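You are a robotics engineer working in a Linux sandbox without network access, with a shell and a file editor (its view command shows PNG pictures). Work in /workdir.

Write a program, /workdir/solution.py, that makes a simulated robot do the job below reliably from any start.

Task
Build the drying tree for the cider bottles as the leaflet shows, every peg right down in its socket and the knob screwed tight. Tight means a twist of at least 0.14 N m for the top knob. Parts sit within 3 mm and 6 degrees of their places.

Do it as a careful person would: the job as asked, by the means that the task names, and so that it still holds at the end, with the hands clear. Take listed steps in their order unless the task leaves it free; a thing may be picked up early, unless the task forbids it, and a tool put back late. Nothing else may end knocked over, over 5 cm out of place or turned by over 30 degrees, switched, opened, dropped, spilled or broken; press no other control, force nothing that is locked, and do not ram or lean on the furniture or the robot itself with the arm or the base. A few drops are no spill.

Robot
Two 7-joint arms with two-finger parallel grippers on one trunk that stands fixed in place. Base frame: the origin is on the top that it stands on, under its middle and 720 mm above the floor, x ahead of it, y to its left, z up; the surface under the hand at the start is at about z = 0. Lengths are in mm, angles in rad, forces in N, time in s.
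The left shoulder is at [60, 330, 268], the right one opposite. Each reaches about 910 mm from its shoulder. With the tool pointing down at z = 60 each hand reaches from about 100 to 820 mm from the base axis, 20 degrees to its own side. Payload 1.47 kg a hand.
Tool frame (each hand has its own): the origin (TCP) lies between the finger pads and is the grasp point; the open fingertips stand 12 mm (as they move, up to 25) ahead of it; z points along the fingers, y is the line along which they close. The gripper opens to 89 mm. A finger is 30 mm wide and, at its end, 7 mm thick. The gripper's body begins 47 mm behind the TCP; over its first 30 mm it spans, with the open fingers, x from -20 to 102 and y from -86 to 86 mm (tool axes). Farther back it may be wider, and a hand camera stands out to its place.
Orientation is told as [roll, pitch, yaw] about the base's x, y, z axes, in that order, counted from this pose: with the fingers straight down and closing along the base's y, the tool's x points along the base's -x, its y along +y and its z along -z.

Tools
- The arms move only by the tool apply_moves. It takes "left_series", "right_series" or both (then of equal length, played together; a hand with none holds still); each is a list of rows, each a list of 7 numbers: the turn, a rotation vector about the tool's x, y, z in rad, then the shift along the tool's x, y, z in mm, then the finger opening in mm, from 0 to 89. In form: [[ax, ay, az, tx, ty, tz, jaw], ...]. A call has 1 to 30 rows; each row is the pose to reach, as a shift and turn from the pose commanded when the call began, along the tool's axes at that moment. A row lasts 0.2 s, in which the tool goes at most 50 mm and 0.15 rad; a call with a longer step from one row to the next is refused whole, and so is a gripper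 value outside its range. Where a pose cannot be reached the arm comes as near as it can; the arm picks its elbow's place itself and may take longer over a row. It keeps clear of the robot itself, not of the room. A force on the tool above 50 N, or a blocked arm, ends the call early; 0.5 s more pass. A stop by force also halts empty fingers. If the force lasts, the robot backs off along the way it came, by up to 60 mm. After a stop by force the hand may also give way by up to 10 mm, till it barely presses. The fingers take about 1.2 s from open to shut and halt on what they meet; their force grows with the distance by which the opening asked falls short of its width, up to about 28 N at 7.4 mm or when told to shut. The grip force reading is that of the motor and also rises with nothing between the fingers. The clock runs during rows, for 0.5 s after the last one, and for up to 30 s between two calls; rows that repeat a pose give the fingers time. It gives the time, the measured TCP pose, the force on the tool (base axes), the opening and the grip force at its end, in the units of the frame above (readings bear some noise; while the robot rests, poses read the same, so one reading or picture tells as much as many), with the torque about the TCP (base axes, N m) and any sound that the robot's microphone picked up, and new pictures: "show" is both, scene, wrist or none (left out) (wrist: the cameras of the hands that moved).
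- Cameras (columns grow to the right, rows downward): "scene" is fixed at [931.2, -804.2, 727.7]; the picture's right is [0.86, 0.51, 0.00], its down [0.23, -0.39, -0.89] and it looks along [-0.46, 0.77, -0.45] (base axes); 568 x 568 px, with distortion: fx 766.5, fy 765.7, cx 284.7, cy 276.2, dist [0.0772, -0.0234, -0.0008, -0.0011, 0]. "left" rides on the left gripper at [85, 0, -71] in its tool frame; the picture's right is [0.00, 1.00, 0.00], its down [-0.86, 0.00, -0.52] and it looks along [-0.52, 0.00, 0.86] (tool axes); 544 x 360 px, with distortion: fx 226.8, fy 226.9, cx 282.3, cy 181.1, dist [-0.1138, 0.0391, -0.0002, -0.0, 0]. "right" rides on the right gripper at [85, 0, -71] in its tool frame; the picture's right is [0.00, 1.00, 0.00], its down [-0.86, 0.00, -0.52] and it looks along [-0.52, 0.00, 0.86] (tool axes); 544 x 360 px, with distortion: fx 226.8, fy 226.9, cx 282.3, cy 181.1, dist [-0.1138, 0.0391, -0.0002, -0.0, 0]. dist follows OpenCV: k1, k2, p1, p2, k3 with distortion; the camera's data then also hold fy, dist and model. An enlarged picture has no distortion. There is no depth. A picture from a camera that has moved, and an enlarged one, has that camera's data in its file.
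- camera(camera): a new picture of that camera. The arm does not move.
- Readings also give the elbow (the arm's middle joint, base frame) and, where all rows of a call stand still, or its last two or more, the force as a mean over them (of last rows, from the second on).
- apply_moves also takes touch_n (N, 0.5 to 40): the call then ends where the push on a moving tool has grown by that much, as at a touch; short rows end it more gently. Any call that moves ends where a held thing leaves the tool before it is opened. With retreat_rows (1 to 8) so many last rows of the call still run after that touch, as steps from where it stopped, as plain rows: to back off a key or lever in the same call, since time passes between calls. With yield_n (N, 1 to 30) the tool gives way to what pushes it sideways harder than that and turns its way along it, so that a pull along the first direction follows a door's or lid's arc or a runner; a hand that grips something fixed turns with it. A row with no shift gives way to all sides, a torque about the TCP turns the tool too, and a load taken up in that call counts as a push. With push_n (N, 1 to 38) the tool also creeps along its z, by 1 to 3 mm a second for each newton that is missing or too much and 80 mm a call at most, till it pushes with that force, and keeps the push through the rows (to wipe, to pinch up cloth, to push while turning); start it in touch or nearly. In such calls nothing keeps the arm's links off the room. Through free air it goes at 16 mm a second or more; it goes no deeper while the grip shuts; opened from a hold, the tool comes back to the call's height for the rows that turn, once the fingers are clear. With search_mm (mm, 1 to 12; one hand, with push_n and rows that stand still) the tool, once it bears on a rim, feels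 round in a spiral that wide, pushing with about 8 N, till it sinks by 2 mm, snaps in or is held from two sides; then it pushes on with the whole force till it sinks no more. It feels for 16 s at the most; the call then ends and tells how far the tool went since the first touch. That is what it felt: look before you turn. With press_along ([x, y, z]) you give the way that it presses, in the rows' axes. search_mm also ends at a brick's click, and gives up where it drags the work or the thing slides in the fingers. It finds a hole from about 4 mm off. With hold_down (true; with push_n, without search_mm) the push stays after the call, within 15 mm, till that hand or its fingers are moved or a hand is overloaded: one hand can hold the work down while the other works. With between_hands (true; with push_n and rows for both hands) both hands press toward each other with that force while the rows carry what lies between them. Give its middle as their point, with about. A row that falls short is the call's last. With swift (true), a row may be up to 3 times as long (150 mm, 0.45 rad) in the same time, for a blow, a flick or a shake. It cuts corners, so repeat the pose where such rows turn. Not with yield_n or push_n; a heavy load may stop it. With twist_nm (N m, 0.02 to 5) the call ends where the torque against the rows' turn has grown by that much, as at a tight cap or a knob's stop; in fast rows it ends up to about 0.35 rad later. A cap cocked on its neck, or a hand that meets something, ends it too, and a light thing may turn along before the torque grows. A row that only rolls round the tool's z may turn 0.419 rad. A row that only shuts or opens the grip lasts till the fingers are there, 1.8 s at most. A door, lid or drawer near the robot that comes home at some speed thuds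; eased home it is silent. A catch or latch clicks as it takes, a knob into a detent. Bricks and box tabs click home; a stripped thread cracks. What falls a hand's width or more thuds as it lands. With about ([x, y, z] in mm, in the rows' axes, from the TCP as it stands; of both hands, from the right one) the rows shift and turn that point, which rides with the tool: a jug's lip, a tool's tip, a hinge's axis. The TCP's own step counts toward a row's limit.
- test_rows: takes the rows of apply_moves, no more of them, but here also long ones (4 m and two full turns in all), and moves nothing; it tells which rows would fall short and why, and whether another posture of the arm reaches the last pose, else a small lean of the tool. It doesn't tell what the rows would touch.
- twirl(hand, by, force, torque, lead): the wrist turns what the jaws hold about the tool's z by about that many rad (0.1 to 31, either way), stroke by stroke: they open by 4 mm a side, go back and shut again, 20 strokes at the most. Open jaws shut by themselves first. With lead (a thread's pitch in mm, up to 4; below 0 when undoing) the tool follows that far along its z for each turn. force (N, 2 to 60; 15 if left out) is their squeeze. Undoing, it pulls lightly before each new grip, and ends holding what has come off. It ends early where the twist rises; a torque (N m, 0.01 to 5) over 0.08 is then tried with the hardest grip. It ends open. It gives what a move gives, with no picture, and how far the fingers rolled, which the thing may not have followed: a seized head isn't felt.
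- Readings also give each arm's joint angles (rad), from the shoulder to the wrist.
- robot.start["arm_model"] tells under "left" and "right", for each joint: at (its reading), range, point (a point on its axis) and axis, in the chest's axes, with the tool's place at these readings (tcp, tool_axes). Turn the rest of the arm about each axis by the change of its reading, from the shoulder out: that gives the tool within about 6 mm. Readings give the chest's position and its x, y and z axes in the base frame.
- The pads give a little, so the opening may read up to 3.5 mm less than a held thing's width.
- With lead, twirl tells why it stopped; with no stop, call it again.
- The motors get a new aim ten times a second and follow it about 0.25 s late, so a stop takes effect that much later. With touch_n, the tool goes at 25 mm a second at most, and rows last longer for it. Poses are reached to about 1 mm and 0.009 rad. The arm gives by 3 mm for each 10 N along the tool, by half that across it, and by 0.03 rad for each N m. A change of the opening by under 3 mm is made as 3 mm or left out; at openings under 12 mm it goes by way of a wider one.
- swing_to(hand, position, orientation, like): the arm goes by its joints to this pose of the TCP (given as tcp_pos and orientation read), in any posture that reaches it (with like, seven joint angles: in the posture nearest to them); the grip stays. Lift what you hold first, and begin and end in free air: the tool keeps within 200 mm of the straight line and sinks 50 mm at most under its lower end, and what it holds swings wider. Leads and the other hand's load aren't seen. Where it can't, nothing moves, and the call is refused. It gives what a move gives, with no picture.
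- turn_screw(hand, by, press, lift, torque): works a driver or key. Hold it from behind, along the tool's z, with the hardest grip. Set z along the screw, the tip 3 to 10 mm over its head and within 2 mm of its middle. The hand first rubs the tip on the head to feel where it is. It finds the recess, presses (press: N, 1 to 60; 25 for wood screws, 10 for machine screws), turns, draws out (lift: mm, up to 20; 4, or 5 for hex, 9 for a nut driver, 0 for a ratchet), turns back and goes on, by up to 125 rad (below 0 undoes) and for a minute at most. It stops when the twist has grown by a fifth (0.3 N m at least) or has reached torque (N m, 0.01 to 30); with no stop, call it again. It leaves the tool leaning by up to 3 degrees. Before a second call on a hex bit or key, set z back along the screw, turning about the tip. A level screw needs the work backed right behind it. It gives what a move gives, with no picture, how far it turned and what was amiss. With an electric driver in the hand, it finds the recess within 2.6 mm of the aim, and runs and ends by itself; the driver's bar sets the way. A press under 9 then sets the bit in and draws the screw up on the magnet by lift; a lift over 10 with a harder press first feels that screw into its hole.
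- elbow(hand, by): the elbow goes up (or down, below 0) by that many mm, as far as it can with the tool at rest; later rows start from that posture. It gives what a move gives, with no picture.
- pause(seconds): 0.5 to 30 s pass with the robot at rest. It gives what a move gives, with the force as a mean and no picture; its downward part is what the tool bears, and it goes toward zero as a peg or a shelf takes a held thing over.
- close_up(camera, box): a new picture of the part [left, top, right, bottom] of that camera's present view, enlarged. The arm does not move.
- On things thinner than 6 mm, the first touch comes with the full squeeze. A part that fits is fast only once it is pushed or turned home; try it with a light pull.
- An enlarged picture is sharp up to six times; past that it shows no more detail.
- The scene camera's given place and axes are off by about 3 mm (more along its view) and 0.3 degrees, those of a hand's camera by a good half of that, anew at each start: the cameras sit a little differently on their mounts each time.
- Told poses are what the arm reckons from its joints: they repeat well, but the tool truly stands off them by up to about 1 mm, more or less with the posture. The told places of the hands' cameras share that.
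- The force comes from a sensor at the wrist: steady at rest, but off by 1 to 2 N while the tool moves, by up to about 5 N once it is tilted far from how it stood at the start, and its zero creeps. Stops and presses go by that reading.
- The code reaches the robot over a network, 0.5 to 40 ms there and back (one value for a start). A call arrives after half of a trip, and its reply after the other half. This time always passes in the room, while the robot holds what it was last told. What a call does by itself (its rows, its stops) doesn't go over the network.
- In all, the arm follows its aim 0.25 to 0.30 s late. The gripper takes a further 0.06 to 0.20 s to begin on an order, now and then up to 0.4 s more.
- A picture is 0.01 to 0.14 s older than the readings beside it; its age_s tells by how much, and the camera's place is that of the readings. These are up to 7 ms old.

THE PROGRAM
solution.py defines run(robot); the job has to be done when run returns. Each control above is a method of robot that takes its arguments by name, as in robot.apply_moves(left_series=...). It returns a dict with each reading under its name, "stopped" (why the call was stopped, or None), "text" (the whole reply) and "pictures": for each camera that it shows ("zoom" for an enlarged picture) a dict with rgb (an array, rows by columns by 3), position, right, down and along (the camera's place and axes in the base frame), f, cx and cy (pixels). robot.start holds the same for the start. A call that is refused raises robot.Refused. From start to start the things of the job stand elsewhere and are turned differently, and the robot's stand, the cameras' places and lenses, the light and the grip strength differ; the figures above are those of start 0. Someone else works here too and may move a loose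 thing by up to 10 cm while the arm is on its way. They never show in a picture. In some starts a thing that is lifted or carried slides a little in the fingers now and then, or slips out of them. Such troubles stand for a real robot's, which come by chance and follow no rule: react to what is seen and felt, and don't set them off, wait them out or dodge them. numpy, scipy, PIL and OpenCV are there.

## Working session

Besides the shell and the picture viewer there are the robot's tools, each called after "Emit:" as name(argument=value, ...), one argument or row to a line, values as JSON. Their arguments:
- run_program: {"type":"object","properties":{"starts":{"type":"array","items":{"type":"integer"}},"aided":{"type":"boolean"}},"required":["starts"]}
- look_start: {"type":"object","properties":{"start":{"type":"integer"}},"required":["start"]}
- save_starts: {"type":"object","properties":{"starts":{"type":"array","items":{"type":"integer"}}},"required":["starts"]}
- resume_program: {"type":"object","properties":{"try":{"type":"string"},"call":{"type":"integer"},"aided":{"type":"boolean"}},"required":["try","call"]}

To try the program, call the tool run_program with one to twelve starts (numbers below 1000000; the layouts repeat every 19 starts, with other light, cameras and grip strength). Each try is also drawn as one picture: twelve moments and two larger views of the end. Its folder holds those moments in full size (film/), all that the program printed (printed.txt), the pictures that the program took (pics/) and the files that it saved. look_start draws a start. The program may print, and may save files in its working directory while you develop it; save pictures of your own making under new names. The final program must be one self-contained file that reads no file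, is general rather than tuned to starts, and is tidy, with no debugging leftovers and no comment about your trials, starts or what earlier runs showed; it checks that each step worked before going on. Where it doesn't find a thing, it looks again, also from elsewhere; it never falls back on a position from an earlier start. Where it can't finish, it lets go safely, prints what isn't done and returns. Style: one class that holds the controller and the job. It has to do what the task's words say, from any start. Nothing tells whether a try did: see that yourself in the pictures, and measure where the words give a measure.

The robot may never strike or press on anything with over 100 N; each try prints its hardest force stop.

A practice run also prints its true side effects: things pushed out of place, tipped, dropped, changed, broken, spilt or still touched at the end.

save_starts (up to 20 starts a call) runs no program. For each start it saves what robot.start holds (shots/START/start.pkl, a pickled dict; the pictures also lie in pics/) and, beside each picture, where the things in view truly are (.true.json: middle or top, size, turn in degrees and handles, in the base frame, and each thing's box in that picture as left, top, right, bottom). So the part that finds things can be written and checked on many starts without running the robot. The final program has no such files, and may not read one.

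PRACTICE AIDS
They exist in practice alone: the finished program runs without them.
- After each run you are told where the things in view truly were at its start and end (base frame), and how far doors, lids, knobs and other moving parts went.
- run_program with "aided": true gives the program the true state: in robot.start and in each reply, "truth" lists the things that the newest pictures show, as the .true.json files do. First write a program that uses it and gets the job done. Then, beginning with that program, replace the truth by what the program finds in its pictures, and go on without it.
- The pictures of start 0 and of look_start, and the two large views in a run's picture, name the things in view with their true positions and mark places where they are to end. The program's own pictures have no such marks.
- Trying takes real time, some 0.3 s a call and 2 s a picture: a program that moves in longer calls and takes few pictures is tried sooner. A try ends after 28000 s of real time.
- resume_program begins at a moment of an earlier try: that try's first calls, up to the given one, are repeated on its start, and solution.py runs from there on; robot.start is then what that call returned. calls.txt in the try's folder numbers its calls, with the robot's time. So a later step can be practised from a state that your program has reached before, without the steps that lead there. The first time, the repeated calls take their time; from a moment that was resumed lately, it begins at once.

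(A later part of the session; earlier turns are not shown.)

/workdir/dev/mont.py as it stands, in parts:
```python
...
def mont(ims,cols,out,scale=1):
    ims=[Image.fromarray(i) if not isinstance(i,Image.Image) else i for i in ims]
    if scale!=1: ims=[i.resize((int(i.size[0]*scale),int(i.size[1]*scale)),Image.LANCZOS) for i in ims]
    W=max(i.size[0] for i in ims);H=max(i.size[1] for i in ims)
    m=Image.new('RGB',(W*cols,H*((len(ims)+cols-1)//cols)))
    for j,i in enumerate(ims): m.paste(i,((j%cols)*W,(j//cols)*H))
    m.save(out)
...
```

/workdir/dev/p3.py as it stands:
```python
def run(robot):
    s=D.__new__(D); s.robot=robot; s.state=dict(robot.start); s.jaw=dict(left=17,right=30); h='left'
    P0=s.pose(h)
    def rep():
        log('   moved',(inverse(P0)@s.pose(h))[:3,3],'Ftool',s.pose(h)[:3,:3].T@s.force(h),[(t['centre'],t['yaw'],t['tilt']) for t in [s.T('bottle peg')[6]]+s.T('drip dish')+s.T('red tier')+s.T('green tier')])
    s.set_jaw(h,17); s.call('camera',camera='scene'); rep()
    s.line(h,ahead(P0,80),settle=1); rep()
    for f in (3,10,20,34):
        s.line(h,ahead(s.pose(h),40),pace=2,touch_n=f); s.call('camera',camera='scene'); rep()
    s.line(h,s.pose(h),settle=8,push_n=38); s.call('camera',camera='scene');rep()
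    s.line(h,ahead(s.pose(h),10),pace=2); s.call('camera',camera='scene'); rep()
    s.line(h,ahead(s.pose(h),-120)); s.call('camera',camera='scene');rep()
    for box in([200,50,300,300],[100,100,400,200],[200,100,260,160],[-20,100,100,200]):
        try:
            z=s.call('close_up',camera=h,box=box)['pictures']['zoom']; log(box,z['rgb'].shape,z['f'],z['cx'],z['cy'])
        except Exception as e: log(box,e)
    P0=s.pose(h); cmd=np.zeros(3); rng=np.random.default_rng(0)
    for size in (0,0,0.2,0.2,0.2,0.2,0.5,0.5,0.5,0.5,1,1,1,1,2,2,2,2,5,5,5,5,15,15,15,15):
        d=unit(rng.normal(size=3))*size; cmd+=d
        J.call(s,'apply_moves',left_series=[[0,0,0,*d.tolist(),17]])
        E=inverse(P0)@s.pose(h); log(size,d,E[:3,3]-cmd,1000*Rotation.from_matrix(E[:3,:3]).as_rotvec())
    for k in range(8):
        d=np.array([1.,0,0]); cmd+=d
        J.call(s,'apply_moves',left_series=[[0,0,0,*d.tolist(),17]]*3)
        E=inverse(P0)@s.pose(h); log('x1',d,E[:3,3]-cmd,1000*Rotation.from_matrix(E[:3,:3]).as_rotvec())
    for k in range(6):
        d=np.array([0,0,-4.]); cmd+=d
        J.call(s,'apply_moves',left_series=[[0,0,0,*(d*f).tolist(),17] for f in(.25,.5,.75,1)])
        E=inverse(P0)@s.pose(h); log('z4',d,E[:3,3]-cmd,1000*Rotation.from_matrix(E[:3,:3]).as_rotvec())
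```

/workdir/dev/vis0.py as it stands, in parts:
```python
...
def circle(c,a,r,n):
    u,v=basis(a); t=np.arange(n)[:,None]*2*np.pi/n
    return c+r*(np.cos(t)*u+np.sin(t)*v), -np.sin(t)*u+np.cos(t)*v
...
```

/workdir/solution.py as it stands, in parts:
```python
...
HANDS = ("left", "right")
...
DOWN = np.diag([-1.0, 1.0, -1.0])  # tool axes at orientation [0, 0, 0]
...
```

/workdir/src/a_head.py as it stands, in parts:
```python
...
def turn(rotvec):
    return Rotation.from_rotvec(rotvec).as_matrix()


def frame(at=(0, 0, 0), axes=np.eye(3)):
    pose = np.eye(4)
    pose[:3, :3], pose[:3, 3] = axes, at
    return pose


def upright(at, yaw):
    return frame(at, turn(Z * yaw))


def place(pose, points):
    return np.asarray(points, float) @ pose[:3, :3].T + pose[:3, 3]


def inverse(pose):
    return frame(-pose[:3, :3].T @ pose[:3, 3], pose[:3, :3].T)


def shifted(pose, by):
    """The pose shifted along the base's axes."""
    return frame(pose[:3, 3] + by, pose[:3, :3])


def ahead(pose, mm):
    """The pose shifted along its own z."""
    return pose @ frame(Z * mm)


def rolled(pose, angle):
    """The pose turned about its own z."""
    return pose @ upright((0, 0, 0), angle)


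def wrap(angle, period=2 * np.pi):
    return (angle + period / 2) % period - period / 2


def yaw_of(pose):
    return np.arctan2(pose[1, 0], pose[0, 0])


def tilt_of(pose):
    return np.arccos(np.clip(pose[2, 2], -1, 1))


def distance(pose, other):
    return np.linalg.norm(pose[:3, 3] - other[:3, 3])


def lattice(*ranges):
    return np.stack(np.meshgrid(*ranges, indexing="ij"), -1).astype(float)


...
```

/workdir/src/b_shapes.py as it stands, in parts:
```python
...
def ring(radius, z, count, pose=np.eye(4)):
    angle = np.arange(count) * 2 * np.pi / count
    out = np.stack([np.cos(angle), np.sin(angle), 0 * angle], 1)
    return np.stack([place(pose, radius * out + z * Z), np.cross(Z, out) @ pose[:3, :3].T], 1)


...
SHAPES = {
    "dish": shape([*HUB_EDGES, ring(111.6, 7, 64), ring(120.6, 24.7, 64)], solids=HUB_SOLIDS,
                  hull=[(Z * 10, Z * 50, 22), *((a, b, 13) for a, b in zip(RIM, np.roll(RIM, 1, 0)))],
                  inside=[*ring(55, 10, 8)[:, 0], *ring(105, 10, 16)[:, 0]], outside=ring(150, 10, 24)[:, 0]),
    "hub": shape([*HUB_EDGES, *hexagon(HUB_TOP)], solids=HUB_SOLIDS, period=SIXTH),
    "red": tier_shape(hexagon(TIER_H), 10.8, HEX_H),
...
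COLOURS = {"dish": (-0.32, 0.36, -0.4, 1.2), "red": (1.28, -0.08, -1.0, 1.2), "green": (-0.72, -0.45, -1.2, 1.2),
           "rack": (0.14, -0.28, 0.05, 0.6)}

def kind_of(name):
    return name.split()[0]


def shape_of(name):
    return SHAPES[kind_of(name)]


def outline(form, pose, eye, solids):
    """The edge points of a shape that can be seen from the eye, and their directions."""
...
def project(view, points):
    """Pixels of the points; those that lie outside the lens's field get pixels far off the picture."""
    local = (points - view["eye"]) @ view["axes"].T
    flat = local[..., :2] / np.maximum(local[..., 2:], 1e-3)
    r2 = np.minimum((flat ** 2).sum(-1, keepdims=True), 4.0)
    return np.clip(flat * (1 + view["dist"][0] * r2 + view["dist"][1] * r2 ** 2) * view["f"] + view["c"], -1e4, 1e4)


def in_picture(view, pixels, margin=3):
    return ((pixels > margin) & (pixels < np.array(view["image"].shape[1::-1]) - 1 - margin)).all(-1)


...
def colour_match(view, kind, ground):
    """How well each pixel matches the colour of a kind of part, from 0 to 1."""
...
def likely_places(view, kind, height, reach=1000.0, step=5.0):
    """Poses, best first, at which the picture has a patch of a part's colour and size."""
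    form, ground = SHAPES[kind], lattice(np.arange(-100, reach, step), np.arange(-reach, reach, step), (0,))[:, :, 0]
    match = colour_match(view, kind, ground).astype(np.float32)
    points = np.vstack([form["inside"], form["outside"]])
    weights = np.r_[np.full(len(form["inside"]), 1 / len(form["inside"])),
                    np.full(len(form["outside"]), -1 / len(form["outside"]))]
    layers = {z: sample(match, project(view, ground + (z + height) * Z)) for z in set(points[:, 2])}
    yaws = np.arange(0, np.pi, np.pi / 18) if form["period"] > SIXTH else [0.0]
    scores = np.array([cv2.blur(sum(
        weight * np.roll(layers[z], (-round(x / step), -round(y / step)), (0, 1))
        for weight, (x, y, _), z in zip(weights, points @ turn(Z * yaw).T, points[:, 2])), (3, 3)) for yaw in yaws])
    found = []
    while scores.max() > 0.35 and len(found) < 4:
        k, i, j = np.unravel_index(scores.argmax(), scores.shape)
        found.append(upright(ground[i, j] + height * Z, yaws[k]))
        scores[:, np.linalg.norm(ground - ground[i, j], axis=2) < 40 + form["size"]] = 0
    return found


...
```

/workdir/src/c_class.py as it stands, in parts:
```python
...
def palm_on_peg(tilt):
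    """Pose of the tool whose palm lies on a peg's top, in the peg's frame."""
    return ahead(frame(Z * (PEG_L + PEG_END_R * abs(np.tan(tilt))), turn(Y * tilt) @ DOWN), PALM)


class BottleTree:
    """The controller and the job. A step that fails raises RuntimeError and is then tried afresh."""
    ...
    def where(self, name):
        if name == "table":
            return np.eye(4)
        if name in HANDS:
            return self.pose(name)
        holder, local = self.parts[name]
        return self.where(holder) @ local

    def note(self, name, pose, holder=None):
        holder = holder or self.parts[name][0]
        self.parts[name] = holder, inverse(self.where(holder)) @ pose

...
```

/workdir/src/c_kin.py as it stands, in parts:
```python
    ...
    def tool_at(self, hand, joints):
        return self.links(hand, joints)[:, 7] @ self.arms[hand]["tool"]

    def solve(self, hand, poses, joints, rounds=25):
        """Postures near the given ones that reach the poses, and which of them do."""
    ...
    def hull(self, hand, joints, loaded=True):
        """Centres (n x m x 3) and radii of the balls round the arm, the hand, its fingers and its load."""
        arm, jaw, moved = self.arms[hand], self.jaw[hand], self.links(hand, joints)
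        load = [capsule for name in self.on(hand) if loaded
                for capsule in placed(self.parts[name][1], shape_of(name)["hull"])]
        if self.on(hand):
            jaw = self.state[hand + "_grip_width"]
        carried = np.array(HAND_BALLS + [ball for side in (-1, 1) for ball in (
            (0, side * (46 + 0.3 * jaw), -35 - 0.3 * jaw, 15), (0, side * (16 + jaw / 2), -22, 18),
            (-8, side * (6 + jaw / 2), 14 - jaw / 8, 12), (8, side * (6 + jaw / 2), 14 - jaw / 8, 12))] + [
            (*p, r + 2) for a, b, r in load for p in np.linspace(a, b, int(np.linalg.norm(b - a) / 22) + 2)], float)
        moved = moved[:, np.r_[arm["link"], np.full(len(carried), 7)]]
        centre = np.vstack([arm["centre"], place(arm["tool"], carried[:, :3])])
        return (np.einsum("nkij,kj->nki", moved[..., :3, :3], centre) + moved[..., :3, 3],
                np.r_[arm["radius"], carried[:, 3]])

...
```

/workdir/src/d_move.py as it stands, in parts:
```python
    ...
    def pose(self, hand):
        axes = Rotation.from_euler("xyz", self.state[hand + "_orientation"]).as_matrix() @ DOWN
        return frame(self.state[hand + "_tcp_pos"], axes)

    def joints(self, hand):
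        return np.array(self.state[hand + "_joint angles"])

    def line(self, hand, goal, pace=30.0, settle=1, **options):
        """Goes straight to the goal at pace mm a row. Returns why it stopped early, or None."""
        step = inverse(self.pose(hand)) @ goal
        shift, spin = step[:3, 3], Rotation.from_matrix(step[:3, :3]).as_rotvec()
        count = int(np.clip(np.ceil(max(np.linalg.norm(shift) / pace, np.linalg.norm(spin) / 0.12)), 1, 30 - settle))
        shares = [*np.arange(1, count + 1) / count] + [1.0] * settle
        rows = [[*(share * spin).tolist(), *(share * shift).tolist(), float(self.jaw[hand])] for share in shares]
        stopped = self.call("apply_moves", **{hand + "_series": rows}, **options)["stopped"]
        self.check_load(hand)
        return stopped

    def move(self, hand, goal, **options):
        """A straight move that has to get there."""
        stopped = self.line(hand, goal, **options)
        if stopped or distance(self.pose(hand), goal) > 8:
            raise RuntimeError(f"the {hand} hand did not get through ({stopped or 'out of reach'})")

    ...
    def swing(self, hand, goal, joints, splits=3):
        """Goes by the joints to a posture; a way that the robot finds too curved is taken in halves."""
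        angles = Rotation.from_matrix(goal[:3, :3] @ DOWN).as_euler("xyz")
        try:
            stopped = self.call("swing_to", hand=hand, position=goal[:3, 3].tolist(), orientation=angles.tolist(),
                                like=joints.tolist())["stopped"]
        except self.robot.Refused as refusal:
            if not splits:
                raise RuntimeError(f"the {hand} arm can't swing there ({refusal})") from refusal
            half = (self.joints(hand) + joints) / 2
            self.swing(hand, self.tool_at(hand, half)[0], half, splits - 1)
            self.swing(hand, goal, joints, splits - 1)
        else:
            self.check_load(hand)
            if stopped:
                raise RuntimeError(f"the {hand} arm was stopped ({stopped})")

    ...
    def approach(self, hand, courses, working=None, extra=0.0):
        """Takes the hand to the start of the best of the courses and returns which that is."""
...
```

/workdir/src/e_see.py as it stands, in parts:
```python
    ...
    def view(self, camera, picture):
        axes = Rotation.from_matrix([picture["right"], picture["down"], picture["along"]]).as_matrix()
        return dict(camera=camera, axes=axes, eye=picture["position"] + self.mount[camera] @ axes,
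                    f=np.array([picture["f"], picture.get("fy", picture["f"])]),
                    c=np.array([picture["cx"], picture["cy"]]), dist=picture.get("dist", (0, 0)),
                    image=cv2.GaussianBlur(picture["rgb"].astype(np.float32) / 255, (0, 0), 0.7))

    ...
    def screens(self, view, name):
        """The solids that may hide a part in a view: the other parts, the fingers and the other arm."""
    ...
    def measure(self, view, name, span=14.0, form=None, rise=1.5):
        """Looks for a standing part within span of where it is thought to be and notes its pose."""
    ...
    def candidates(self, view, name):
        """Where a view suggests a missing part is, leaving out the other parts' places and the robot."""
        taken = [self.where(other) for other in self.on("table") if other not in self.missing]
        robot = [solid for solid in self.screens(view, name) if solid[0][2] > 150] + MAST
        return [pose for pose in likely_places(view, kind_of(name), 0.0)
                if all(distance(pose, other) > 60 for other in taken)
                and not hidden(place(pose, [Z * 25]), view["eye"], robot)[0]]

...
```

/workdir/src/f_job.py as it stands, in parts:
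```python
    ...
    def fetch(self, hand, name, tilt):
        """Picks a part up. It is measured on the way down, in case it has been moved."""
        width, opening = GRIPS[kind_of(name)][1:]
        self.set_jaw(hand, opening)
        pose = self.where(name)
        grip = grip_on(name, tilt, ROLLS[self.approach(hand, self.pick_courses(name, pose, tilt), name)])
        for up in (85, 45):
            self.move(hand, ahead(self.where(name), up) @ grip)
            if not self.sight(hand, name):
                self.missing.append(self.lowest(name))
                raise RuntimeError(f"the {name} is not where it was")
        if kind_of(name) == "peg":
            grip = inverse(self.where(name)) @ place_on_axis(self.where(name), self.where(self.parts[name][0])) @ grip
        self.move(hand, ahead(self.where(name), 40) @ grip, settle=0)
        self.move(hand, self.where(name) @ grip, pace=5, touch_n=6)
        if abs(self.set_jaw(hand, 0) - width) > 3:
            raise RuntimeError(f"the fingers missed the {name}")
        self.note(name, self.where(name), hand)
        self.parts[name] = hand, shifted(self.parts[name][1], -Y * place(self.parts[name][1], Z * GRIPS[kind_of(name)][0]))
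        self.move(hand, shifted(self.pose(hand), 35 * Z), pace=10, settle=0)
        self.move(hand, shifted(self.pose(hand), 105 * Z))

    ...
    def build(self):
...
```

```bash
            self.line(hand, self.pose(hand), settle=9, push_n=38, press_along=(-palm[2, :3]).tolist())
            self.line(hand, ahead(seat, max(height(), 0) + 6) @ palm, pace=5)
            self.line(hand, ahead(seat, -6) @ palm, pace=1, touch_n=2.5)
            short = height()
            if short < 2:
                break
        self.move(hand, ahead(seat, 105) @ palm)
        if abs(short) > 3:
            raise RuntimeError(f"the {peg} is not right down in its socket")

    def put_knob(self):
        """Screws the knob onto the green tier's stud."""
        seat = frame(Z * TIER_H)
        hand, tilt = self.choose("knob", self.where("green") @ seat)
        self.fetch(hand, "knob", tilt)
        if tilt:
            self.set_down(hand, "knob")
            self.fetch(hand, "knob", 0.0)
        seat = self.bring(hand, "knob", "green", [rolled(seat, roll) for roll in ROLLS], 0.0)
        self.lower(hand, "knob", seat, 4)
        self.note("knob", seat, "green")
        for _ in range(6):
            reply = self.call("twirl", hand=hand, by=20, force=20, torque=0.22, lead=THREAD_PITCH)
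            if reply["stopped"]:
                break
        self.release(hand, "knob", "green", seat)
        if not self.measure(self.zoom(hand, ["knob"]), "knob", 6, rise=10) or abs(self.where("knob")[2, 3] - seat[2, 3]) > 2.5:
            raise RuntimeError("the knob is not right down")

    def share_out(self):
        """Which peg goes to which socket in which hand, in the order of work."""
        red = self.where("red")
        tiers = {"red": red, "green": red @ upright(Z * TIER_H, SIXTH / 2)}
        sockets = [(tier, k) for tier in tiers for k in range(6)]
        cost = np.array([
            np.array([self.efforts(hand, peg, [self.where(peg)], False)[0] for peg in PEGS])[:, None]
            + self.efforts(hand, PEGS[0], [tiers[tier] @ socket_seat(k) for tier, k in sockets], True)
            for hand in HANDS]).min(3)
        pairs = zip(*linear_sum_assignment(cost.min(0)))
        jobs = [(cost[:, i, j].argmin(), -cost[:, i, j].min(), PEGS[i], *sockets[j]) for i, j in pairs]
        return [(peg, tier, k, HANDS[hand]) for hand, _, peg, tier, k in sorted(jobs)]

    def build(self):
        self.find()
        for hand in HANDS:
            self.calibrate(hand)
        self.inspect("right", "dish")
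        self.put_tier("red", "dish", upright(Z * HUB_TOP, 0))
        jobs = self.share_out()
        for peg, tier, k, hand in reversed(jobs):
            if tier == "red":
                self.put_peg(peg, tier, k, hand)
        self.put_tier("green", "red", upright(Z * TIER_H, SIXTH / 2))
        self.put_knob()
        for peg, tier, k, hand in jobs:
            if tier == "green":
                self.put_peg(peg, tier, k, hand)
E
cat > src/z_run.py <<'E'


def run(robot):
    BottleTree(robot).build()
E
```

```text
0 [('radial', 766.5, [0.0772, -0.0234, -0.0008, -0.0011, 0.0], (568, 568)), ('radial', 226.8, [-0.1138, 0.0391, -0.0002, -0.0, 0.0], (360, 544))] [340.2, 520.1, 355.8] [390.0, 40.1, 287.3] [-0.1, -0.1, 268.1]
1 [('radial', 766.5, [0.0772, -0.0234, -0.0008, -0.0011, 0.0], (568, 568)), ('radial', 226.8, [-0.1138, 0.0391, -0.0002, -0.0, 0.0], (360, 544))] [365.6, 283.5, 348.5] [479.3, -115.2, 269.0] [0.1, 0.1, 268.1]
2 [('radial', 766.5, [0.0772, -0.0234, -0.0008, -0.0011, 0.0], (568, 568)), ('radial', 226.8, [-0.1138, 0.0391, -0.0002, -0.0, 0.0], (360, 544))] [434.2, 456.4, 353.2] [457.7, -65.3, 258.3] [-0.1, -0.1, 268.1]
3 [('radial', 674.4, [0.0772, -0.0234, -0.0008, -0.0011, 0.0], (568, 568)), ('radial', 226.8, [-0.1138, 0.0391, -0.0002, -0.0, 0.0], (360, 544))] [346.9, 306.8, 344.3] [462.4, -11.8, 271.5] [-0.0, -0.0, 267.9]
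4 [('radial', 766.5, [0.0772, -0.0234, -0.0008, -0.0011, 0.0], (568, 568)), ('radial', 226.8, [-0.1138, 0.0391, -0.0002, -0.0, 0.0], (360, 544))] [334.2, 509.8, 356.4] [458.7, 65.5, 275.0] [0.0, -0.1, 268.1]
5 [('radial', 734.1, [0.0772, -0.0234, -0.0008, -0.0011, 0.0], (568, 568)), ('radial', 226.8, [-0.1138, 0.0391, -0.0002, -0.0, 0.0], (360, 544))] [418.3, 396.1, 332.1] [386.9, -60.4, 330.3] [0.0, 0.3, 268.1]
6 [('radial', 766.5, [0.0772, -0.0234, -0.0008, -0.0011, 0.0], (568, 568)), ('radial', 226.8, [-0.1138, 0.0391, -0.0002, -0.0, 0.0], (360, 544))] [470.4, 457.5, 307.7] [462.7, -16.5, 257.7] [0.0, -0.0, 268.1]
7 [('radial', 766.5, [0.0772, -0.0234, -0.0008, -0.0011, 0.0], (568, 568)), ('radial', 226.8, [-0.1138, 0.0391, -0.0002, -0.0, 0.0], (360, 544))] [431.0, 474.4, 300.0] [512.2, -36.6, 320.5] [0.1, -0.1, 268.1]
8 [('radial', 687.1, [0.0772, -0.0234, -0.0008, -0.0011, 0.0], (568, 568)), ('radial', 226.8, [-0.1138, 0.0391, -0.0002, -0.0, 0.0], (360, 544))] [415.9, 410.9, 278.1] [456.0, -79.1, 255.5] [-0.1, 0.0, 267.9]
9 [('radial', 430.6, [0.0772, -0.0234, -0.0008, -0.0011, 0.0], (568, 568)), ('radial', 226.8, [-0.1138, 0.0391, -0.0002, -0.0, 0.0], (360, 544))] [355.8, 295.6, 355.3] [390.3, -32.3, 313.7] [-0.1, 0.1, 267.9]
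10 [('radial', 440.6, [0.0772, -0.0234, -0.0008, -0.0011, 0.0], (568, 568)), ('radial', 226.8, [-0.1138, 0.0391, -0.0002, -0.0, 0.0], (360, 544))] [443.7, 432.5, 354.7] [483.4, -86.5, 264.7] [-0.3, -0.0, 268.0]
11 [('radial', 442.7, [0.0772, -0.0234, -0.0008, -0.0011, 0.0], (568, 568)), ('radial', 226.8, [-0.1138, 0.0391, -0.0002, -0.0, 0.0], (360, 544))] [447.6, 458.4, 270.9] [523.9, 28.5, 265.7] [-0.1, 0.2, 268.3]
12 [('radial', 741.3, [0.0772, -0.0234, -0.0008, -0.0011, 0.0], (568, 568)), ('radial', 226.8, [-0.1138, 0.0391, -0.0002, -0.0, 0.0], (360, 544))] [379.3, 264.1, 330.5] [386.1, -63.2, 346.1] [-0.1, 0.0, 267.8]
13 [('radial', 649.5, [0.0772, -0.0234, -0.0008, -0.0011, 0.0], (568, 568)), ('radial', 226.8, [-0.1138, 0.0391, -0.0002, -0.0, 0.0], (360, 544))] [68.5, 730.2, 303.4] [457.6, 68.4, 264.7] [-0.1, 0.2, 268.1]
14 [('radial', 683.5, [0.0772, -0.0234, -0.0008, -0.0011, 0.0], (568, 568)), ('radial', 226.8, [-0.1138, 0.0391, -0.0002, -0.0, 0.0], (360, 544))] [330.9, 422.6, 356.1] [457.7, 67.6, 257.9] [0.2, 0.1, 268.1]
15 [('radial', 766.5, [0.0772, -0.0234, -0.0008, -0.0011, 0.0], (568, 568)), ('radial', 226.8, [-0.1138, 0.0391, -0.0002, -0.0, 0.0], (360, 544))] [452.0, 430.9, 347.3] [508.0, -95.5, 271.1] [-0.1, -0.1, 268.1]
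16 [('radial', 695.8, [0.0772, -0.0234, -0.0008, -0.0011, 0.0], (568, 568)), ('radial', 226.8, [-0.1138, 0.0391, -0.0002, -0.0, 0.0], (360, 544))] [449.2, 309.7, 271.6] [461.9, -31.2, 294.6] [-0.1, 0.1, 268.1]
17 [('radial', 431.2, [0.0772, -0.0234, -0.0008, -0.0011, 0.0], (568, 568)), ('radial', 226.8, [-0.1138, 0.0391, -0.0002, -0.0, 0.0], (360, 544))] [392.8, 243.4, 319.4] [387.5, -56.4, 312.9] [0.2, 0.0, 268.0]
18 [('radial', 766.5, [0.0772, -0.0234, -0.0008, -0.0011, 0.0], (568, 568)), ('radial', 226.8, [-0.1138, 0.0391, -0.0002, -0.0, 0.0], (360, 544))] [455.7, 450.1, 272.9] [460.3, -45.2, 250.2] [-0.1, -0.0, 267.9]
```

```bash
cd /workdir; python3 - <<'E'
s=open('src/f_job.py').read()
s=s.replace('''        if kind_of(name) == "peg":
            grip = inverse(self.where(name)) @ place_on_axis(self.where(name), self.where(self.parts[name][0])) @ grip
''','')
s=s.replace("self.move(hand, shifted(self.pose(hand), 35 * Z), pace=10, settle=0)","self.move(hand, shifted(self.pose(hand), 35 * self.where(name)[:3, 2]), pace=10, settle=0)")
open('src/f_job.py','w').write(s)
E
cat > dev/lib.py <<'E'
import pickle,json,time,sys,glob,os
ORDER='a_head b_shapes c_class c_kin d_move e_see f_job'.split()
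exec(compile(''.join(open(f'/workdir/src/{n}.py').read() for n in ORDER),'lib_src','exec'))
sys.path.insert(0,'/workdir/dev'); from mont import mont
np.set_printoptions(suppress=True,precision=2,linewidth=200)
class Rb:
    class Refused(Exception): pass
def truth_of(i):
    T={}
    for cam in('scene','left','right'):
        for t in json.load(open(f'/workdir/shots/{i}/pics/000_{cam}.true.json'))['things']: T[t['name'],tuple(t['centre'])]=t
    return list(T.values())
def true_poses(T):
    out={}
    for n,m in(('dish','drip dish'),('red','red tier'),('green','green tier'),('knob','top knob')):
        for t in T:
            if t['name']==m: out[n]=upright((*t['centre'][:2],t['foot_top_z'][0]),np.radians(t['yaw']+(30 if n=='dish' else 0)))
    pegs=[t for t in T if t['name']=='bottle peg']
    for k,side in enumerate((1,-1)):
        g=[t for t in pegs if (t['centre'][1]<out['dish'][1,3])==(side>0)] if 'dish' in out else []
        if len(g)==6: out[f'rack {k}']=upright(np.mean([t['centre'] for t in g],0)*(1,1,0),np.radians(g[0]['yaw']))
    return out
def mk(i,cls=None):
    r=Rb(); r.start=pickle.load(open(f'/workdir/shots/{i}/start.pkl','rb')); return (cls or BottleTree)(r)
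def draw(view,pts,s=2,col=(255,255,0),im=None):
    if im is None: im=cv2.resize((view['image']*255).astype(np.uint8),None,fx=s,fy=s,interpolation=cv2.INTER_CUBIC)
    for u in project(view,pts): cv2.circle(im,tuple(int(x) for x in np.round((u+.5)*s-.5)),1,col,-1)
    return im
E
cat > dev/t_coarse.py <<'E'
exec(open('dev/lib.py').read())
t0=time.time()
for i in range(19):
    j=mk(i); P=true_poses(truth_of(i)); row=[]
    for cam in('scene','left','right'):
        v=j.view(cam,j.robot.start['pictures'][cam])
        for name in('dish','red','green','knob','rack 0'):
            c=j.candidates(v,name); tr=[p for n,p in P.items() if kind_of(n)==kind_of(name)]
            vis=sum(bool(in_picture(v,project(v,place(p,Z*30)),15)) for p in tr)
            e=[min([distance(p,q) for q in tr]+[999]) for p in c]
            row.append(f"{name[:2]}{vis}:"+','.join('%d'%x if x<60 else 'x' for x in e))
        row.append('|')
    print(i,' '.join(row))
print(time.time()-t0)
E
OMP_NUM_THREADS=1 python3 dev/t_coarse.py
```

```text
0 di1:33 re1:7,x gr1:20,x kn1:15 ra2:9,4,x | di1:26 re0: gr1:1 kn1:4 ra1:3,x | di1:16 re1:11,x gr0: kn0: ra0: |
1 di1:11,x re1:x,5,x,x gr1:x,20,x,x kn1:x,x,x,x ra2:x,x,x,x | di1:4 re0: gr1:11 kn1:5 ra1:0,x | di0:21 re0: gr1:7,x,x kn1:29 ra0:16,x |
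2 di1:25,x re1:13,x gr1:30,x kn1:x,x,x ra2:51,x,33,x | di1:18 re0: gr1:8 kn1:5 ra1:5,x,x,x | di1:25 re0: gr1:28,x,x kn1:22 ra1:10,x,x |
3 di1:35 re1:12,x gr1:10,x kn1:39,x,x ra0:x,x | di1:13 re0: gr1:8 kn1:5 ra0:x | di1:10 re0: gr1:6 kn1: ra0:x |
4 di1:58 re1:5,x gr1:7,x,x kn1:x,17,x,x ra2:57,37,x,x | di1:17 re0: gr1:12 kn1: ra1:2,x,x | di1:19 re0: gr1:2,x,x,x kn1: ra0:3 |
5 di1:19 re1:10,x gr1:10 kn1:38,x ra2:34,x,24,x | di1:21 re0: gr1:10 kn1:3 ra1:0,x,x | di1:16 re1:15 gr1:24,x,x kn1: ra1:0,x |
6 di1:x re1:19,x,x,x gr1:30,x,x,x kn1:x,x,x,x ra2:46,46,x,x | di1:20 re0: gr1:6 kn1:19,x ra1:3,x | di1:16 re0: gr1:x kn1:x ra1:9,x |
7 di1:x re1:22,x gr1:13,x kn1:x,x ra2:8,19 | di1:21 re0: gr1: kn1:5 ra1:1,x,x | di1:21 re0:21 gr1:13,x kn1:3 ra1:8 |
8 di1:45 re1:6,x gr1:5,x kn1:26,x ra2:20,11 | di1:21 re0:x gr1:4 kn1: ra1:2 | di1:19 re0: gr1:10,x kn1: ra0:24 |
9 di1:31 re1:6,x gr1:20 kn1:9,x,x,x ra2:6,13 | di1:20 re0: gr1:5 kn1:4 ra1:1,x | di1:16 re1:2 gr1:11,x,x kn1: ra1:10,x |
10 di1:47 re1:16,x gr1:5 kn1:5,x,x,x ra2:11,15 | di1:20 re0: gr1: kn1:7 ra1:2 | di1:24 re0: gr1:7,x,x kn1: ra1:2 |
11 di1:54 re1:22,x,x gr1:32 kn1:x,10,x ra2:19,37 | di1:14 re0: gr1:2 kn1:2 ra1:2,x | di0:5 re0: gr1:12,x kn1:5 ra0:14 |
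12 di1:43 re1:10,x gr1:4,x kn1:x,x,9 ra2:21,20 | di1:27 re0: gr1:6 kn1:5 ra1:6 | di1:8 re0: gr1:13,x kn1:5 ra1:12 |
13 di1:13 re1:11 gr1:30 kn1:7 ra2:7,13 | di1:38 re0:12 gr1: kn1:14 ra1:7,x,x | di0: re1:14,x gr0:x,20 kn0: ra0: |
14 di1:48 re1:10,x gr1:9,x,x,x kn1:8,x,x ra2:15,18 | di1:21 re0: gr1:5 kn1:10 ra1:14 | di1:12 re0: gr1:13 kn1: ra0:31 |
15 di1:20 re1:19,x gr1:19 kn1:46,x ra2:49,x,x,41 | di1:19 re0: gr1:4 kn1: ra1:2,x,x | di1:16 re0: gr1:5,x,x,x kn1: ra1:20,x |
16 di1:14,x re1:5 gr1:17 kn1:40,x ra2:44,x,x,x | di1:15 re0: gr1:5 kn1:2 ra1:3,x | di1:14 re0: gr1:4,x,x kn1: ra1:10,x,x,x |
17 di1:41 re1:9,x,x gr1:7 kn1:x,27,x ra2:3,9 | di1:19 re0: gr1:10 kn1:10 ra1:3 | di1:7 re1:14 gr1:x,30,x kn1: ra1:8 |
18 di1:27 re1:6,x gr1:8 kn1:x ra2:23,44,x,x | di0:21 re0:x gr1:4 kn1:3 ra1:1,x,x | di1:10 re0: gr1:x kn1:34 ra0:x,x |
12.098893404006958
```

```bash
cd /workdir; cat > dev/t_member.py <<'E'
exec(open('dev/lib.py').read())
ims=[]
g=lattice(np.arange(-100,1000,5.),np.arange(-1000,1000,5.),(0,))[:,:,0]
for i,cam in((2,'left'),(4,'left'),(7,'left'),(15,'right'),(18,'right'),(4,'scene'),(18,'scene')):
    j=mk(i); v=j.view(cam,j.robot.start['pictures'][cam]); c=lambda a:a[:360,:544] if cam!='scene' else a[150:510,:544]
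    m={k:colour_match(v,k,g) for k in('dish','red','green','knob','rack')}
    ims+=[c((v['image']*255).astype(np.uint8)),c((np.dstack([m['red'],m['green'],m['dish']])*255).astype(np.uint8)),c((np.dstack([m['rack'],m['rack'],m['knob']])*255).astype(np.uint8))]
mont(ims,6,'tmp/a.png',0.55)
E
OMP_NUM_THREADS=1 python3 dev/t_member.py
```

```text
(no output)
```

View /workdir/tmp/a.png

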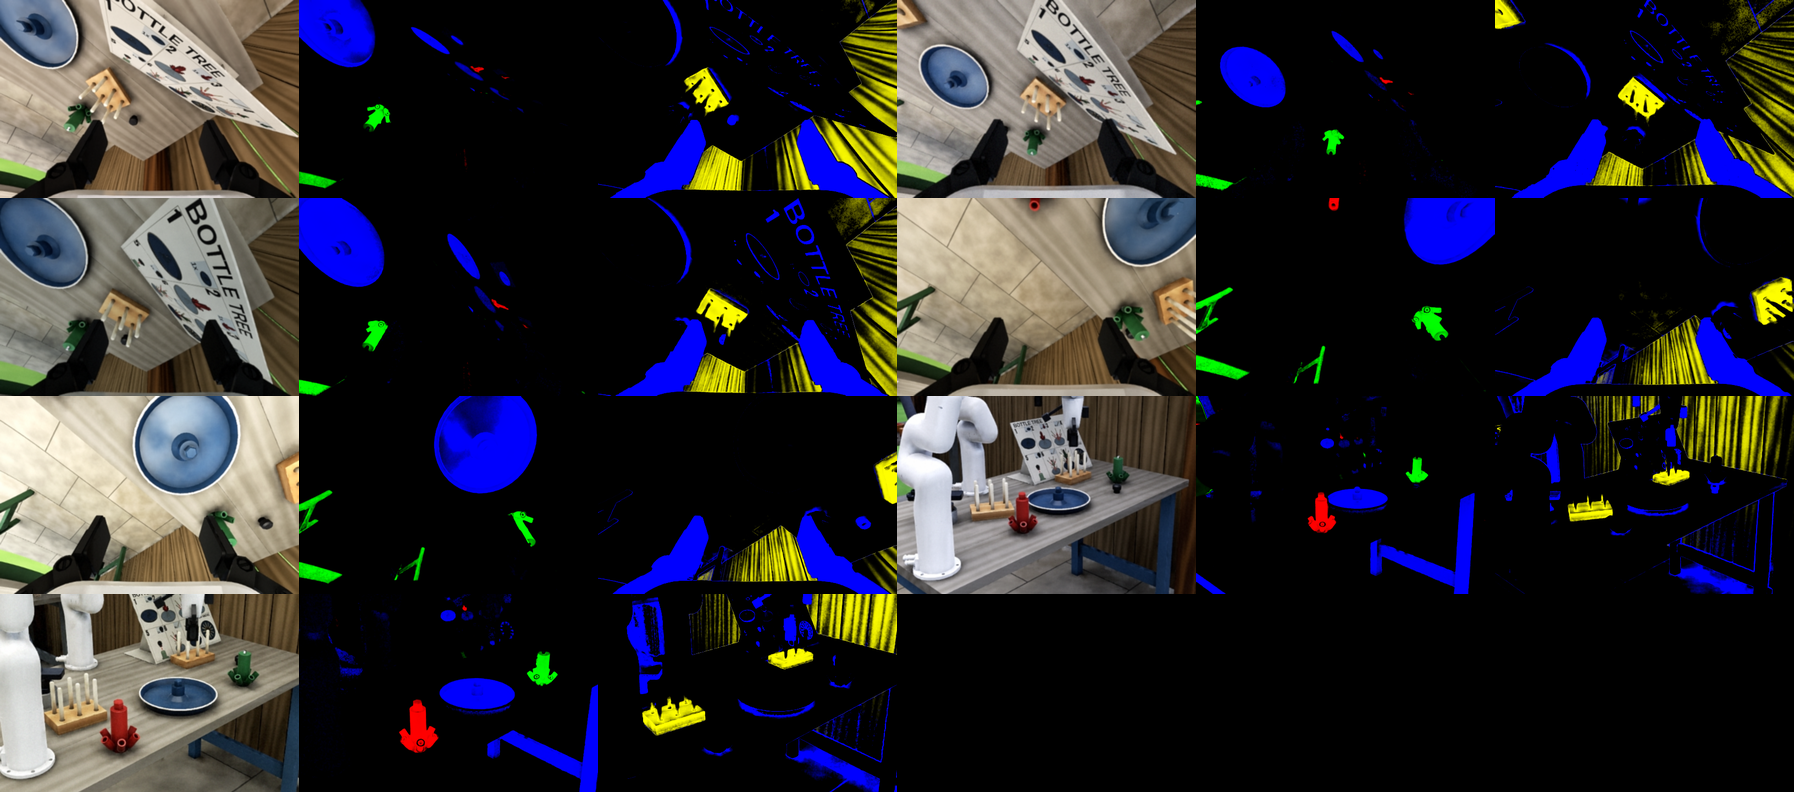

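```bash
cd /workdir; python3 - <<'E'
s=open('src/b_shapes.py').read()
s=s.replace("inside=[*ring(55, 10, 8)[:, 0], *ring(105, 10, 16)[:, 0]], outside=ring(150, 10, 24)[:, 0])","inside=[*ring(60, 24, 8)[:, 0], *ring(110, 24, 24)[:, 0]], outside=ring(135, 24, 24)[:, 0])")
s=s.replace("scores.max() > 0.35 and len(found) < 4","scores.max() > 0.42 and len(found) < 3")
s=s.replace('"rack": (0.14, -0.28, 0.05, 0.6)','"rack": (0.14, -0.28, 0.1, 0.5)')
open('src/b_shapes.py','w').write(s)
E
OMP_NUM_THREADS=1 python3 dev/t_coarse.py | cut -d'|' -f2-3
cat > dev/t_fit.py <<'E'
exec(open('dev/lib.py').read())
SH=[]
_fit=fit
def fit(*a):
    r=_fit(*a); SH.append(round(r[1],2)); return r
ims=[]; rng=np.random.default_rng(1)
def test(run,i,f,name,form=None,extra={},span=14):
    j=mk(i); P=true_poses(truth_of(i)); d=pickle.load(open(f'runs/{run}/{f}.pkl','rb')); j.state.update(d['st'])
    for n,p in P.items(): j.note(n,p)
    for n,(h,p) in extra.items(): j.parts[n]=(h,p)
    cam=min(HANDS,key=lambda h:np.linalg.norm(j.pose(h)[:3,3]-d['zoom']['position']))
    v=j.view(cam,d['zoom']); tr=j.where(name); j.note(name,rolled(shifted(tr,rng.uniform(-1,1,3)*(1,1,0)*span*.7),0.1)); SH.clear(); t0=time.time()
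    ok=j.measure(v,name,span,form); e=j.where(name)
    print(f,name,ok,SH,e[:3,3]-tr[:3,3],np.degrees(wrap(yaw_of(e)-yaw_of(tr),SIXTH/(1+(name=='knob')))).round(1),np.degrees(tilt_of(e)).round(2),round(time.time()-t0,2))
    ims.append(draw(v,outline(form or shape_of(name),e,v['eye'],j.screens(v,name))[0],1))
r='004_start12'
for f,n in(('dish_w','dish'),('knob_a','knob'),('knob_b','knob'),('green_a','green'),('green_top','green'),('red_a','red'),('red_top','red'),('pegA','rack 0')): test(r,12,f,n)
test(r,12,'dish_a','dish',SHAPES['hub'],span=4.5);test(r,12,'dish_top','dish',SHAPES['hub'],span=4.5)
r='006_start18'; red={'red':('dish',upright(Z*50,-np.pi/6))}; green=dict(red,green=('red',upright(Z*115,np.pi/6)))
test(r,18,'peg2_pre','rack 0'); test(r,18,'peg6_pre','rack 1'); test(r,18,'red_on','red',extra=red); test(r,18,'peg2_in','red',extra=red); test(r,18,'green_on','green',extra=green); test(r,18,'peg6_in','green',extra=green)
mont(ims,4,'tmp/a.png',0.85)
E
OMP_NUM_THREADS=1 python3 dev/t_fit.py
```

```text
 di1:6 re0: gr1:1 kn1:4 ra1:3 | di1:2 re1:11,x gr0: kn0: ra0: 
 di1:5 re0: gr1:11 kn1:5 ra1:0 | di0:1 re0: gr1:7,x kn1:29 ra0:5 
 di1:7 re0: gr1:8 kn1:5 ra1:5,x | di1:7 re0: gr1:28,x kn1:22 ra1:10 
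 di1:3 re0: gr1:8 kn1:5 ra0:x | di1:3 re0: gr1:6 kn1: ra0:x 
 di1:2 re0: gr1:12 kn1: ra1:2 | di1:5 re0: gr1:2,x kn1: ra0:3 
 di1:4 re0: gr1:10 kn1:3 ra1:0 | di1:4 re1:15 gr1:24 kn1: ra1:0 
 di1:6 re0: gr1:6 kn1:19,x ra1:3 | di1:2 re0: gr1:x kn1:x ra1:9 
 di1:6 re0: gr1: kn1: ra1:1 | di1:1 re0:21 gr1:13 kn1:3 ra1:6 
 di1:2 re0:x gr1:4 kn1: ra1:2 | di1:5 re0: gr1:10 kn1: ra0: 
 di1:2 re0: gr1:5 kn1:4 ra1:1 | di1:2 re1:2 gr1:11 kn1: ra1:5 
 di1:1 re0: gr1: kn1:7 ra1:2 | di1:1 re0: gr1:7,x,x kn1: ra1:2 
 di1:1 re0: gr1:2 kn1:2 ra1:2 | di0:4 re0: gr1:12 kn1:5 ra0:5 
 di1:4 re0: gr1:6 kn1:5 ra1:6 | di1:4 re0: gr1:13 kn1:5 ra1:12 
 di1:6 re0:12 gr1: kn1:14 ra1:7 | di0: re1:14 gr0:x kn0: ra0: 
 di1:3 re0: gr1:5 kn1:10 ra1: | di1:5 re0: gr1:13 kn1: ra0:42 
 di1:5 re0: gr1:4 kn1: ra1:2,x | di1:7 re0: gr1:5,x kn1: ra1:13 
 di1:4 re0: gr1:5 kn1:2 ra1:5,x | di1:4 re0: gr1:4,x kn1: ra1:1,x 
 di1:1 re0: gr1:10 kn1:10 ra1:3 | di1:4 re1:14 gr1: kn1: ra1:3 
 di0: re0: gr1:4 kn1:3 ra1:1,x | di1:3 re0: gr1:x kn1:34 ra0: 
11.755638122558594
dish_w dish True [np.float64(0.95)] [-0.07  0.46 -3.76] 5.7 0.01 0.07
knob_a knob True [np.float64(0.88)] [-0.23 -1.31  1.58] 0.1 0.12 0.08
knob_b knob True [np.float64(0.82)] [-0.39 -0.32  1.59] 0.4 0.13 0.08
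green_a green True [np.float64(0.89)] [-1.36 -2.41  2.11] -0.0 0.1 0.31
green_top green True [np.float64(0.92)] [-0.8  -2.63  2.81] -0.4 0.17 0.34
red_a red True [np.float64(0.86)] [-0.96  0.71 -0.33] 0.0 0.16 0.36
red_top red True [np.float64(0.91)] [-0.2   0.92 -0.44] 0.0 0.15 0.39
pegA rack 0 True [np.float64(0.9)] [-1.   0.3 -2.4] -0.1 0.04 0.13
dish_a dish True [np.float64(0.85)] [-1.16  0.01 -1.29] 0.1 0.06 0.09
dish_top dish True [np.float64(0.86)] [-1.09  0.38 -1.22] 0.1 0.1 0.08
peg2_pre rack 0 True [np.float64(0.83)] [-1.21 -0.87 -3.25] -0.2 0.07 0.11
peg6_pre rack 1 True [np.float64(0.72)] [-1.84 -1.62 -0.74] 0.5 0.05 0.12
red_on red True [np.float64(0.83)] [-0.45 -0.   -2.32] 0.6 0.14 0.36
peg2_in red True [np.float64(0.78)] [-0.64  0.78 -2.19] 0.6 0.19 0.36
green_on green True [np.float64(0.82)] [-1.56 -1.93  0.3 ] 0.4 0.17 0.32
peg6_in green True [np.float64(0.75)] [-1.57 -1.07  0.33] -3.8 0.3 0.32
```

View /workdir/tmp/a.png

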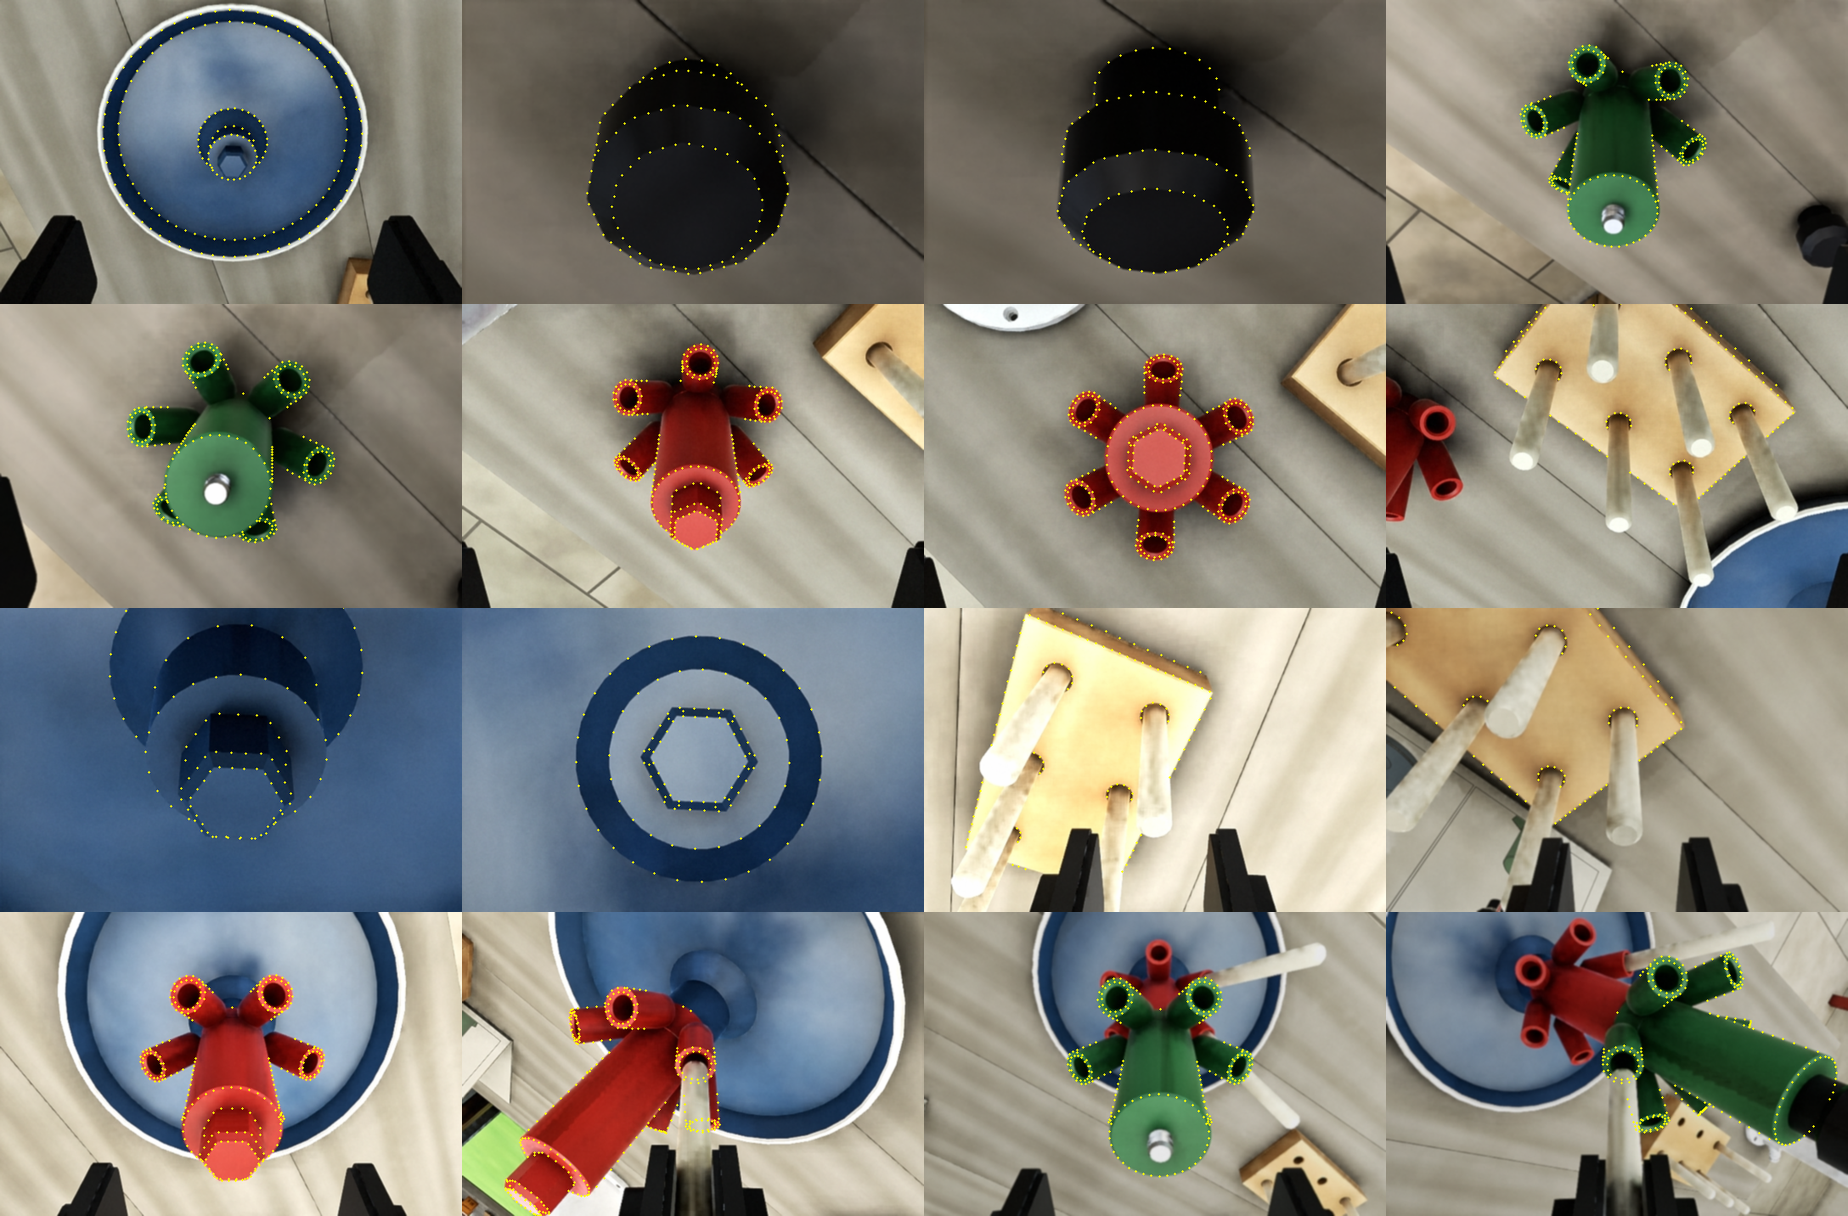

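```bash
cd /workdir; cat > dev/t_plan.py <<'E'
exec(open('dev/lib.py').read())
class S(BottleTree):
    notes=None
    def setq(s,h,q):
        T=s.tool_at(h,q)[0]; s.state[h+'_joint angles']=q; s.state[h+'_tcp_pos']=T[:3,3]; s.state[h+'_orientation']=Rotation.from_matrix(T[:3,:3]@DOWN).as_euler('xyz')
    def call(s,c,**a):
        s.n+=1
        if c=='swing_to': s.setq(a['hand'],np.array(a['like'])); s.sw+=1
        if c=='apply_moves':
            h='left' if 'left_series' in a else 'right'; P=s.pose(h); q=s.joints(h)[None]
            r=np.array(a[h+'_series'][-1]); q,ok=s.solve(h,(P@frame(r[3:6],turn(r[:3])))[None],q,15); s.setq(h,q[0])
            s.state[h+'_grip_width']=r[6] if r[6] else s.w
        return dict(stopped='torque' if c=='twirl' else None)
    def zoom(s,*a,**k): return dict(axes=np.eye(3))
    def measure(s,*a,**k): return True
    measure_load=measure_lean=measure
    def calibrate(s,hand):
        above = s.where("dish")[:3, 3] * (1, 1, 0) + 230 * Z
        courses = [[frame(above, turn(Z * (roll + by)) @ DOWN) for by in (0, 1.6, 3.2)] for roll in ROLLS]
        for pose in courses[s.approach(hand, courses)]: s.move(hand, pose)
    def fetch(s,h,n,t): s.w=GRIPS[kind_of(n)][1]; s.notes.append(f'{h[0].upper()}{n.replace("peg ","")}'+(f'/{t}' if t else '')); BottleTree.fetch(s,h,n,t)
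    def lower(s,h,n,seat,push): s.move(h,seat@inverse(s.parts[n][1])); return 0
    def press_home(s,h,peg,seat,tilt,short): s.move(h,seat@palm_on_peg(tilt)); s.move(h,ahead(seat,105)@palm_on_peg(tilt))
    def travel(s,h,courses,joints,cost):
        i=BottleTree.travel(s,h,courses,joints,cost)
        if cost[i]>4: s.notes.append(f'[{cost[i]:.0f}]')
        return i
for i in map(int,sys.argv[1:]):
    j=mk(i,S); j.notes=[]; j.n=j.sw=0; P=true_poses(truth_of(i))
    if len(P)<6: P=true_poses(pickle.load(open(f'tmp/truth{i}.pkl','rb')))
    for n,p in P.items(): j.note(n,p); j.ground[n]=p
    j.missing=[]; t0=time.time()
    try: j.build(); r='ok'
    except RuntimeError as e: r=repr(e)
    print(i,r,'%.0fs'%(time.time()-t0),j.n,j.sw,' '.join(j.notes),flush=True)
E
python3 - <<'E'
exec(open('/workdir/dev/lib.py').read())
for i in range(19):
    P=true_poses(truth_of(i)); print(i,len(P),len(truth_of(i)),end=' | ')
E
export OMP_NUM_THREADS=1; (timeout 560 python3 dev/t_plan.py 0 2 3 4 5 > tmp/o1 2>&1 &  timeout 560 python3 dev/t_plan.py 13 10 14 15 8 > tmp/o2 2>&1; wait); cat tmp/o1 tmp/o2
```

```text
0 6 16 | 1 6 16 | 2 6 16 | 3 4 16 | 4 6 16 | 5 6 16 | 6 6 16 | 7 6 16 | 8 6 16 | 9 6 16 | 10 6 16 | 11 6 16 | 12 6 16 | 13 6 16 | 14 6 16 | 15 6 16 | 16 6 16 | 17 6 16 | 18 6 16 | 0 RuntimeError('the right arm finds no free way') 7s 58 15 Rred R5 R2/-0.3
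2 ok 10s 313 84 Lred R4 R3 L2 L0 L6 L8 Lgreen Lknob L9 L7 L1 L11 L10 R5
Traceback (most recent call last):
  File "/workdir/dev/t_plan.py", line 30, in <module>
    if len(P)<6: P=true_poses(pickle.load(open(f'tmp/truth{i}.pkl','rb')))
                                          ~~~~^^^^^^^^^^^^^^^^^^^^^^^^^^
FileNotFoundError: [Errno 2] No such file or directory: 'tmp/truth3.pkl'
13 RuntimeError('the peg 4 or its place is out of reach') 6s 29 9 Rred
10 RuntimeError('the left hand did not get through (out of reach)') 11s 228 62 Lred R5 R3 L8 L0 L6 L7 Lgreen Lknob/0.3 Lknob L10/0.3
14 RuntimeError('the right hand did not get through (out of reach)') 13s 303 77 Lred R4 R1 L6 L8 L0 L11 Lgreen Lknob/0.3 Lknob L9 L7 L10/0.3 R3 R5/0.3
15 RuntimeError('the left hand did not get through (out of reach)') 13s 273 62 Lred R4 R2 L1 L7 L9 L0 Lgreen Lknob/0.3 Lknob L10 L11 L8 L3/0.3
8 RuntimeError('the right arm finds no free way') 6s 45 17 Lred R5
```

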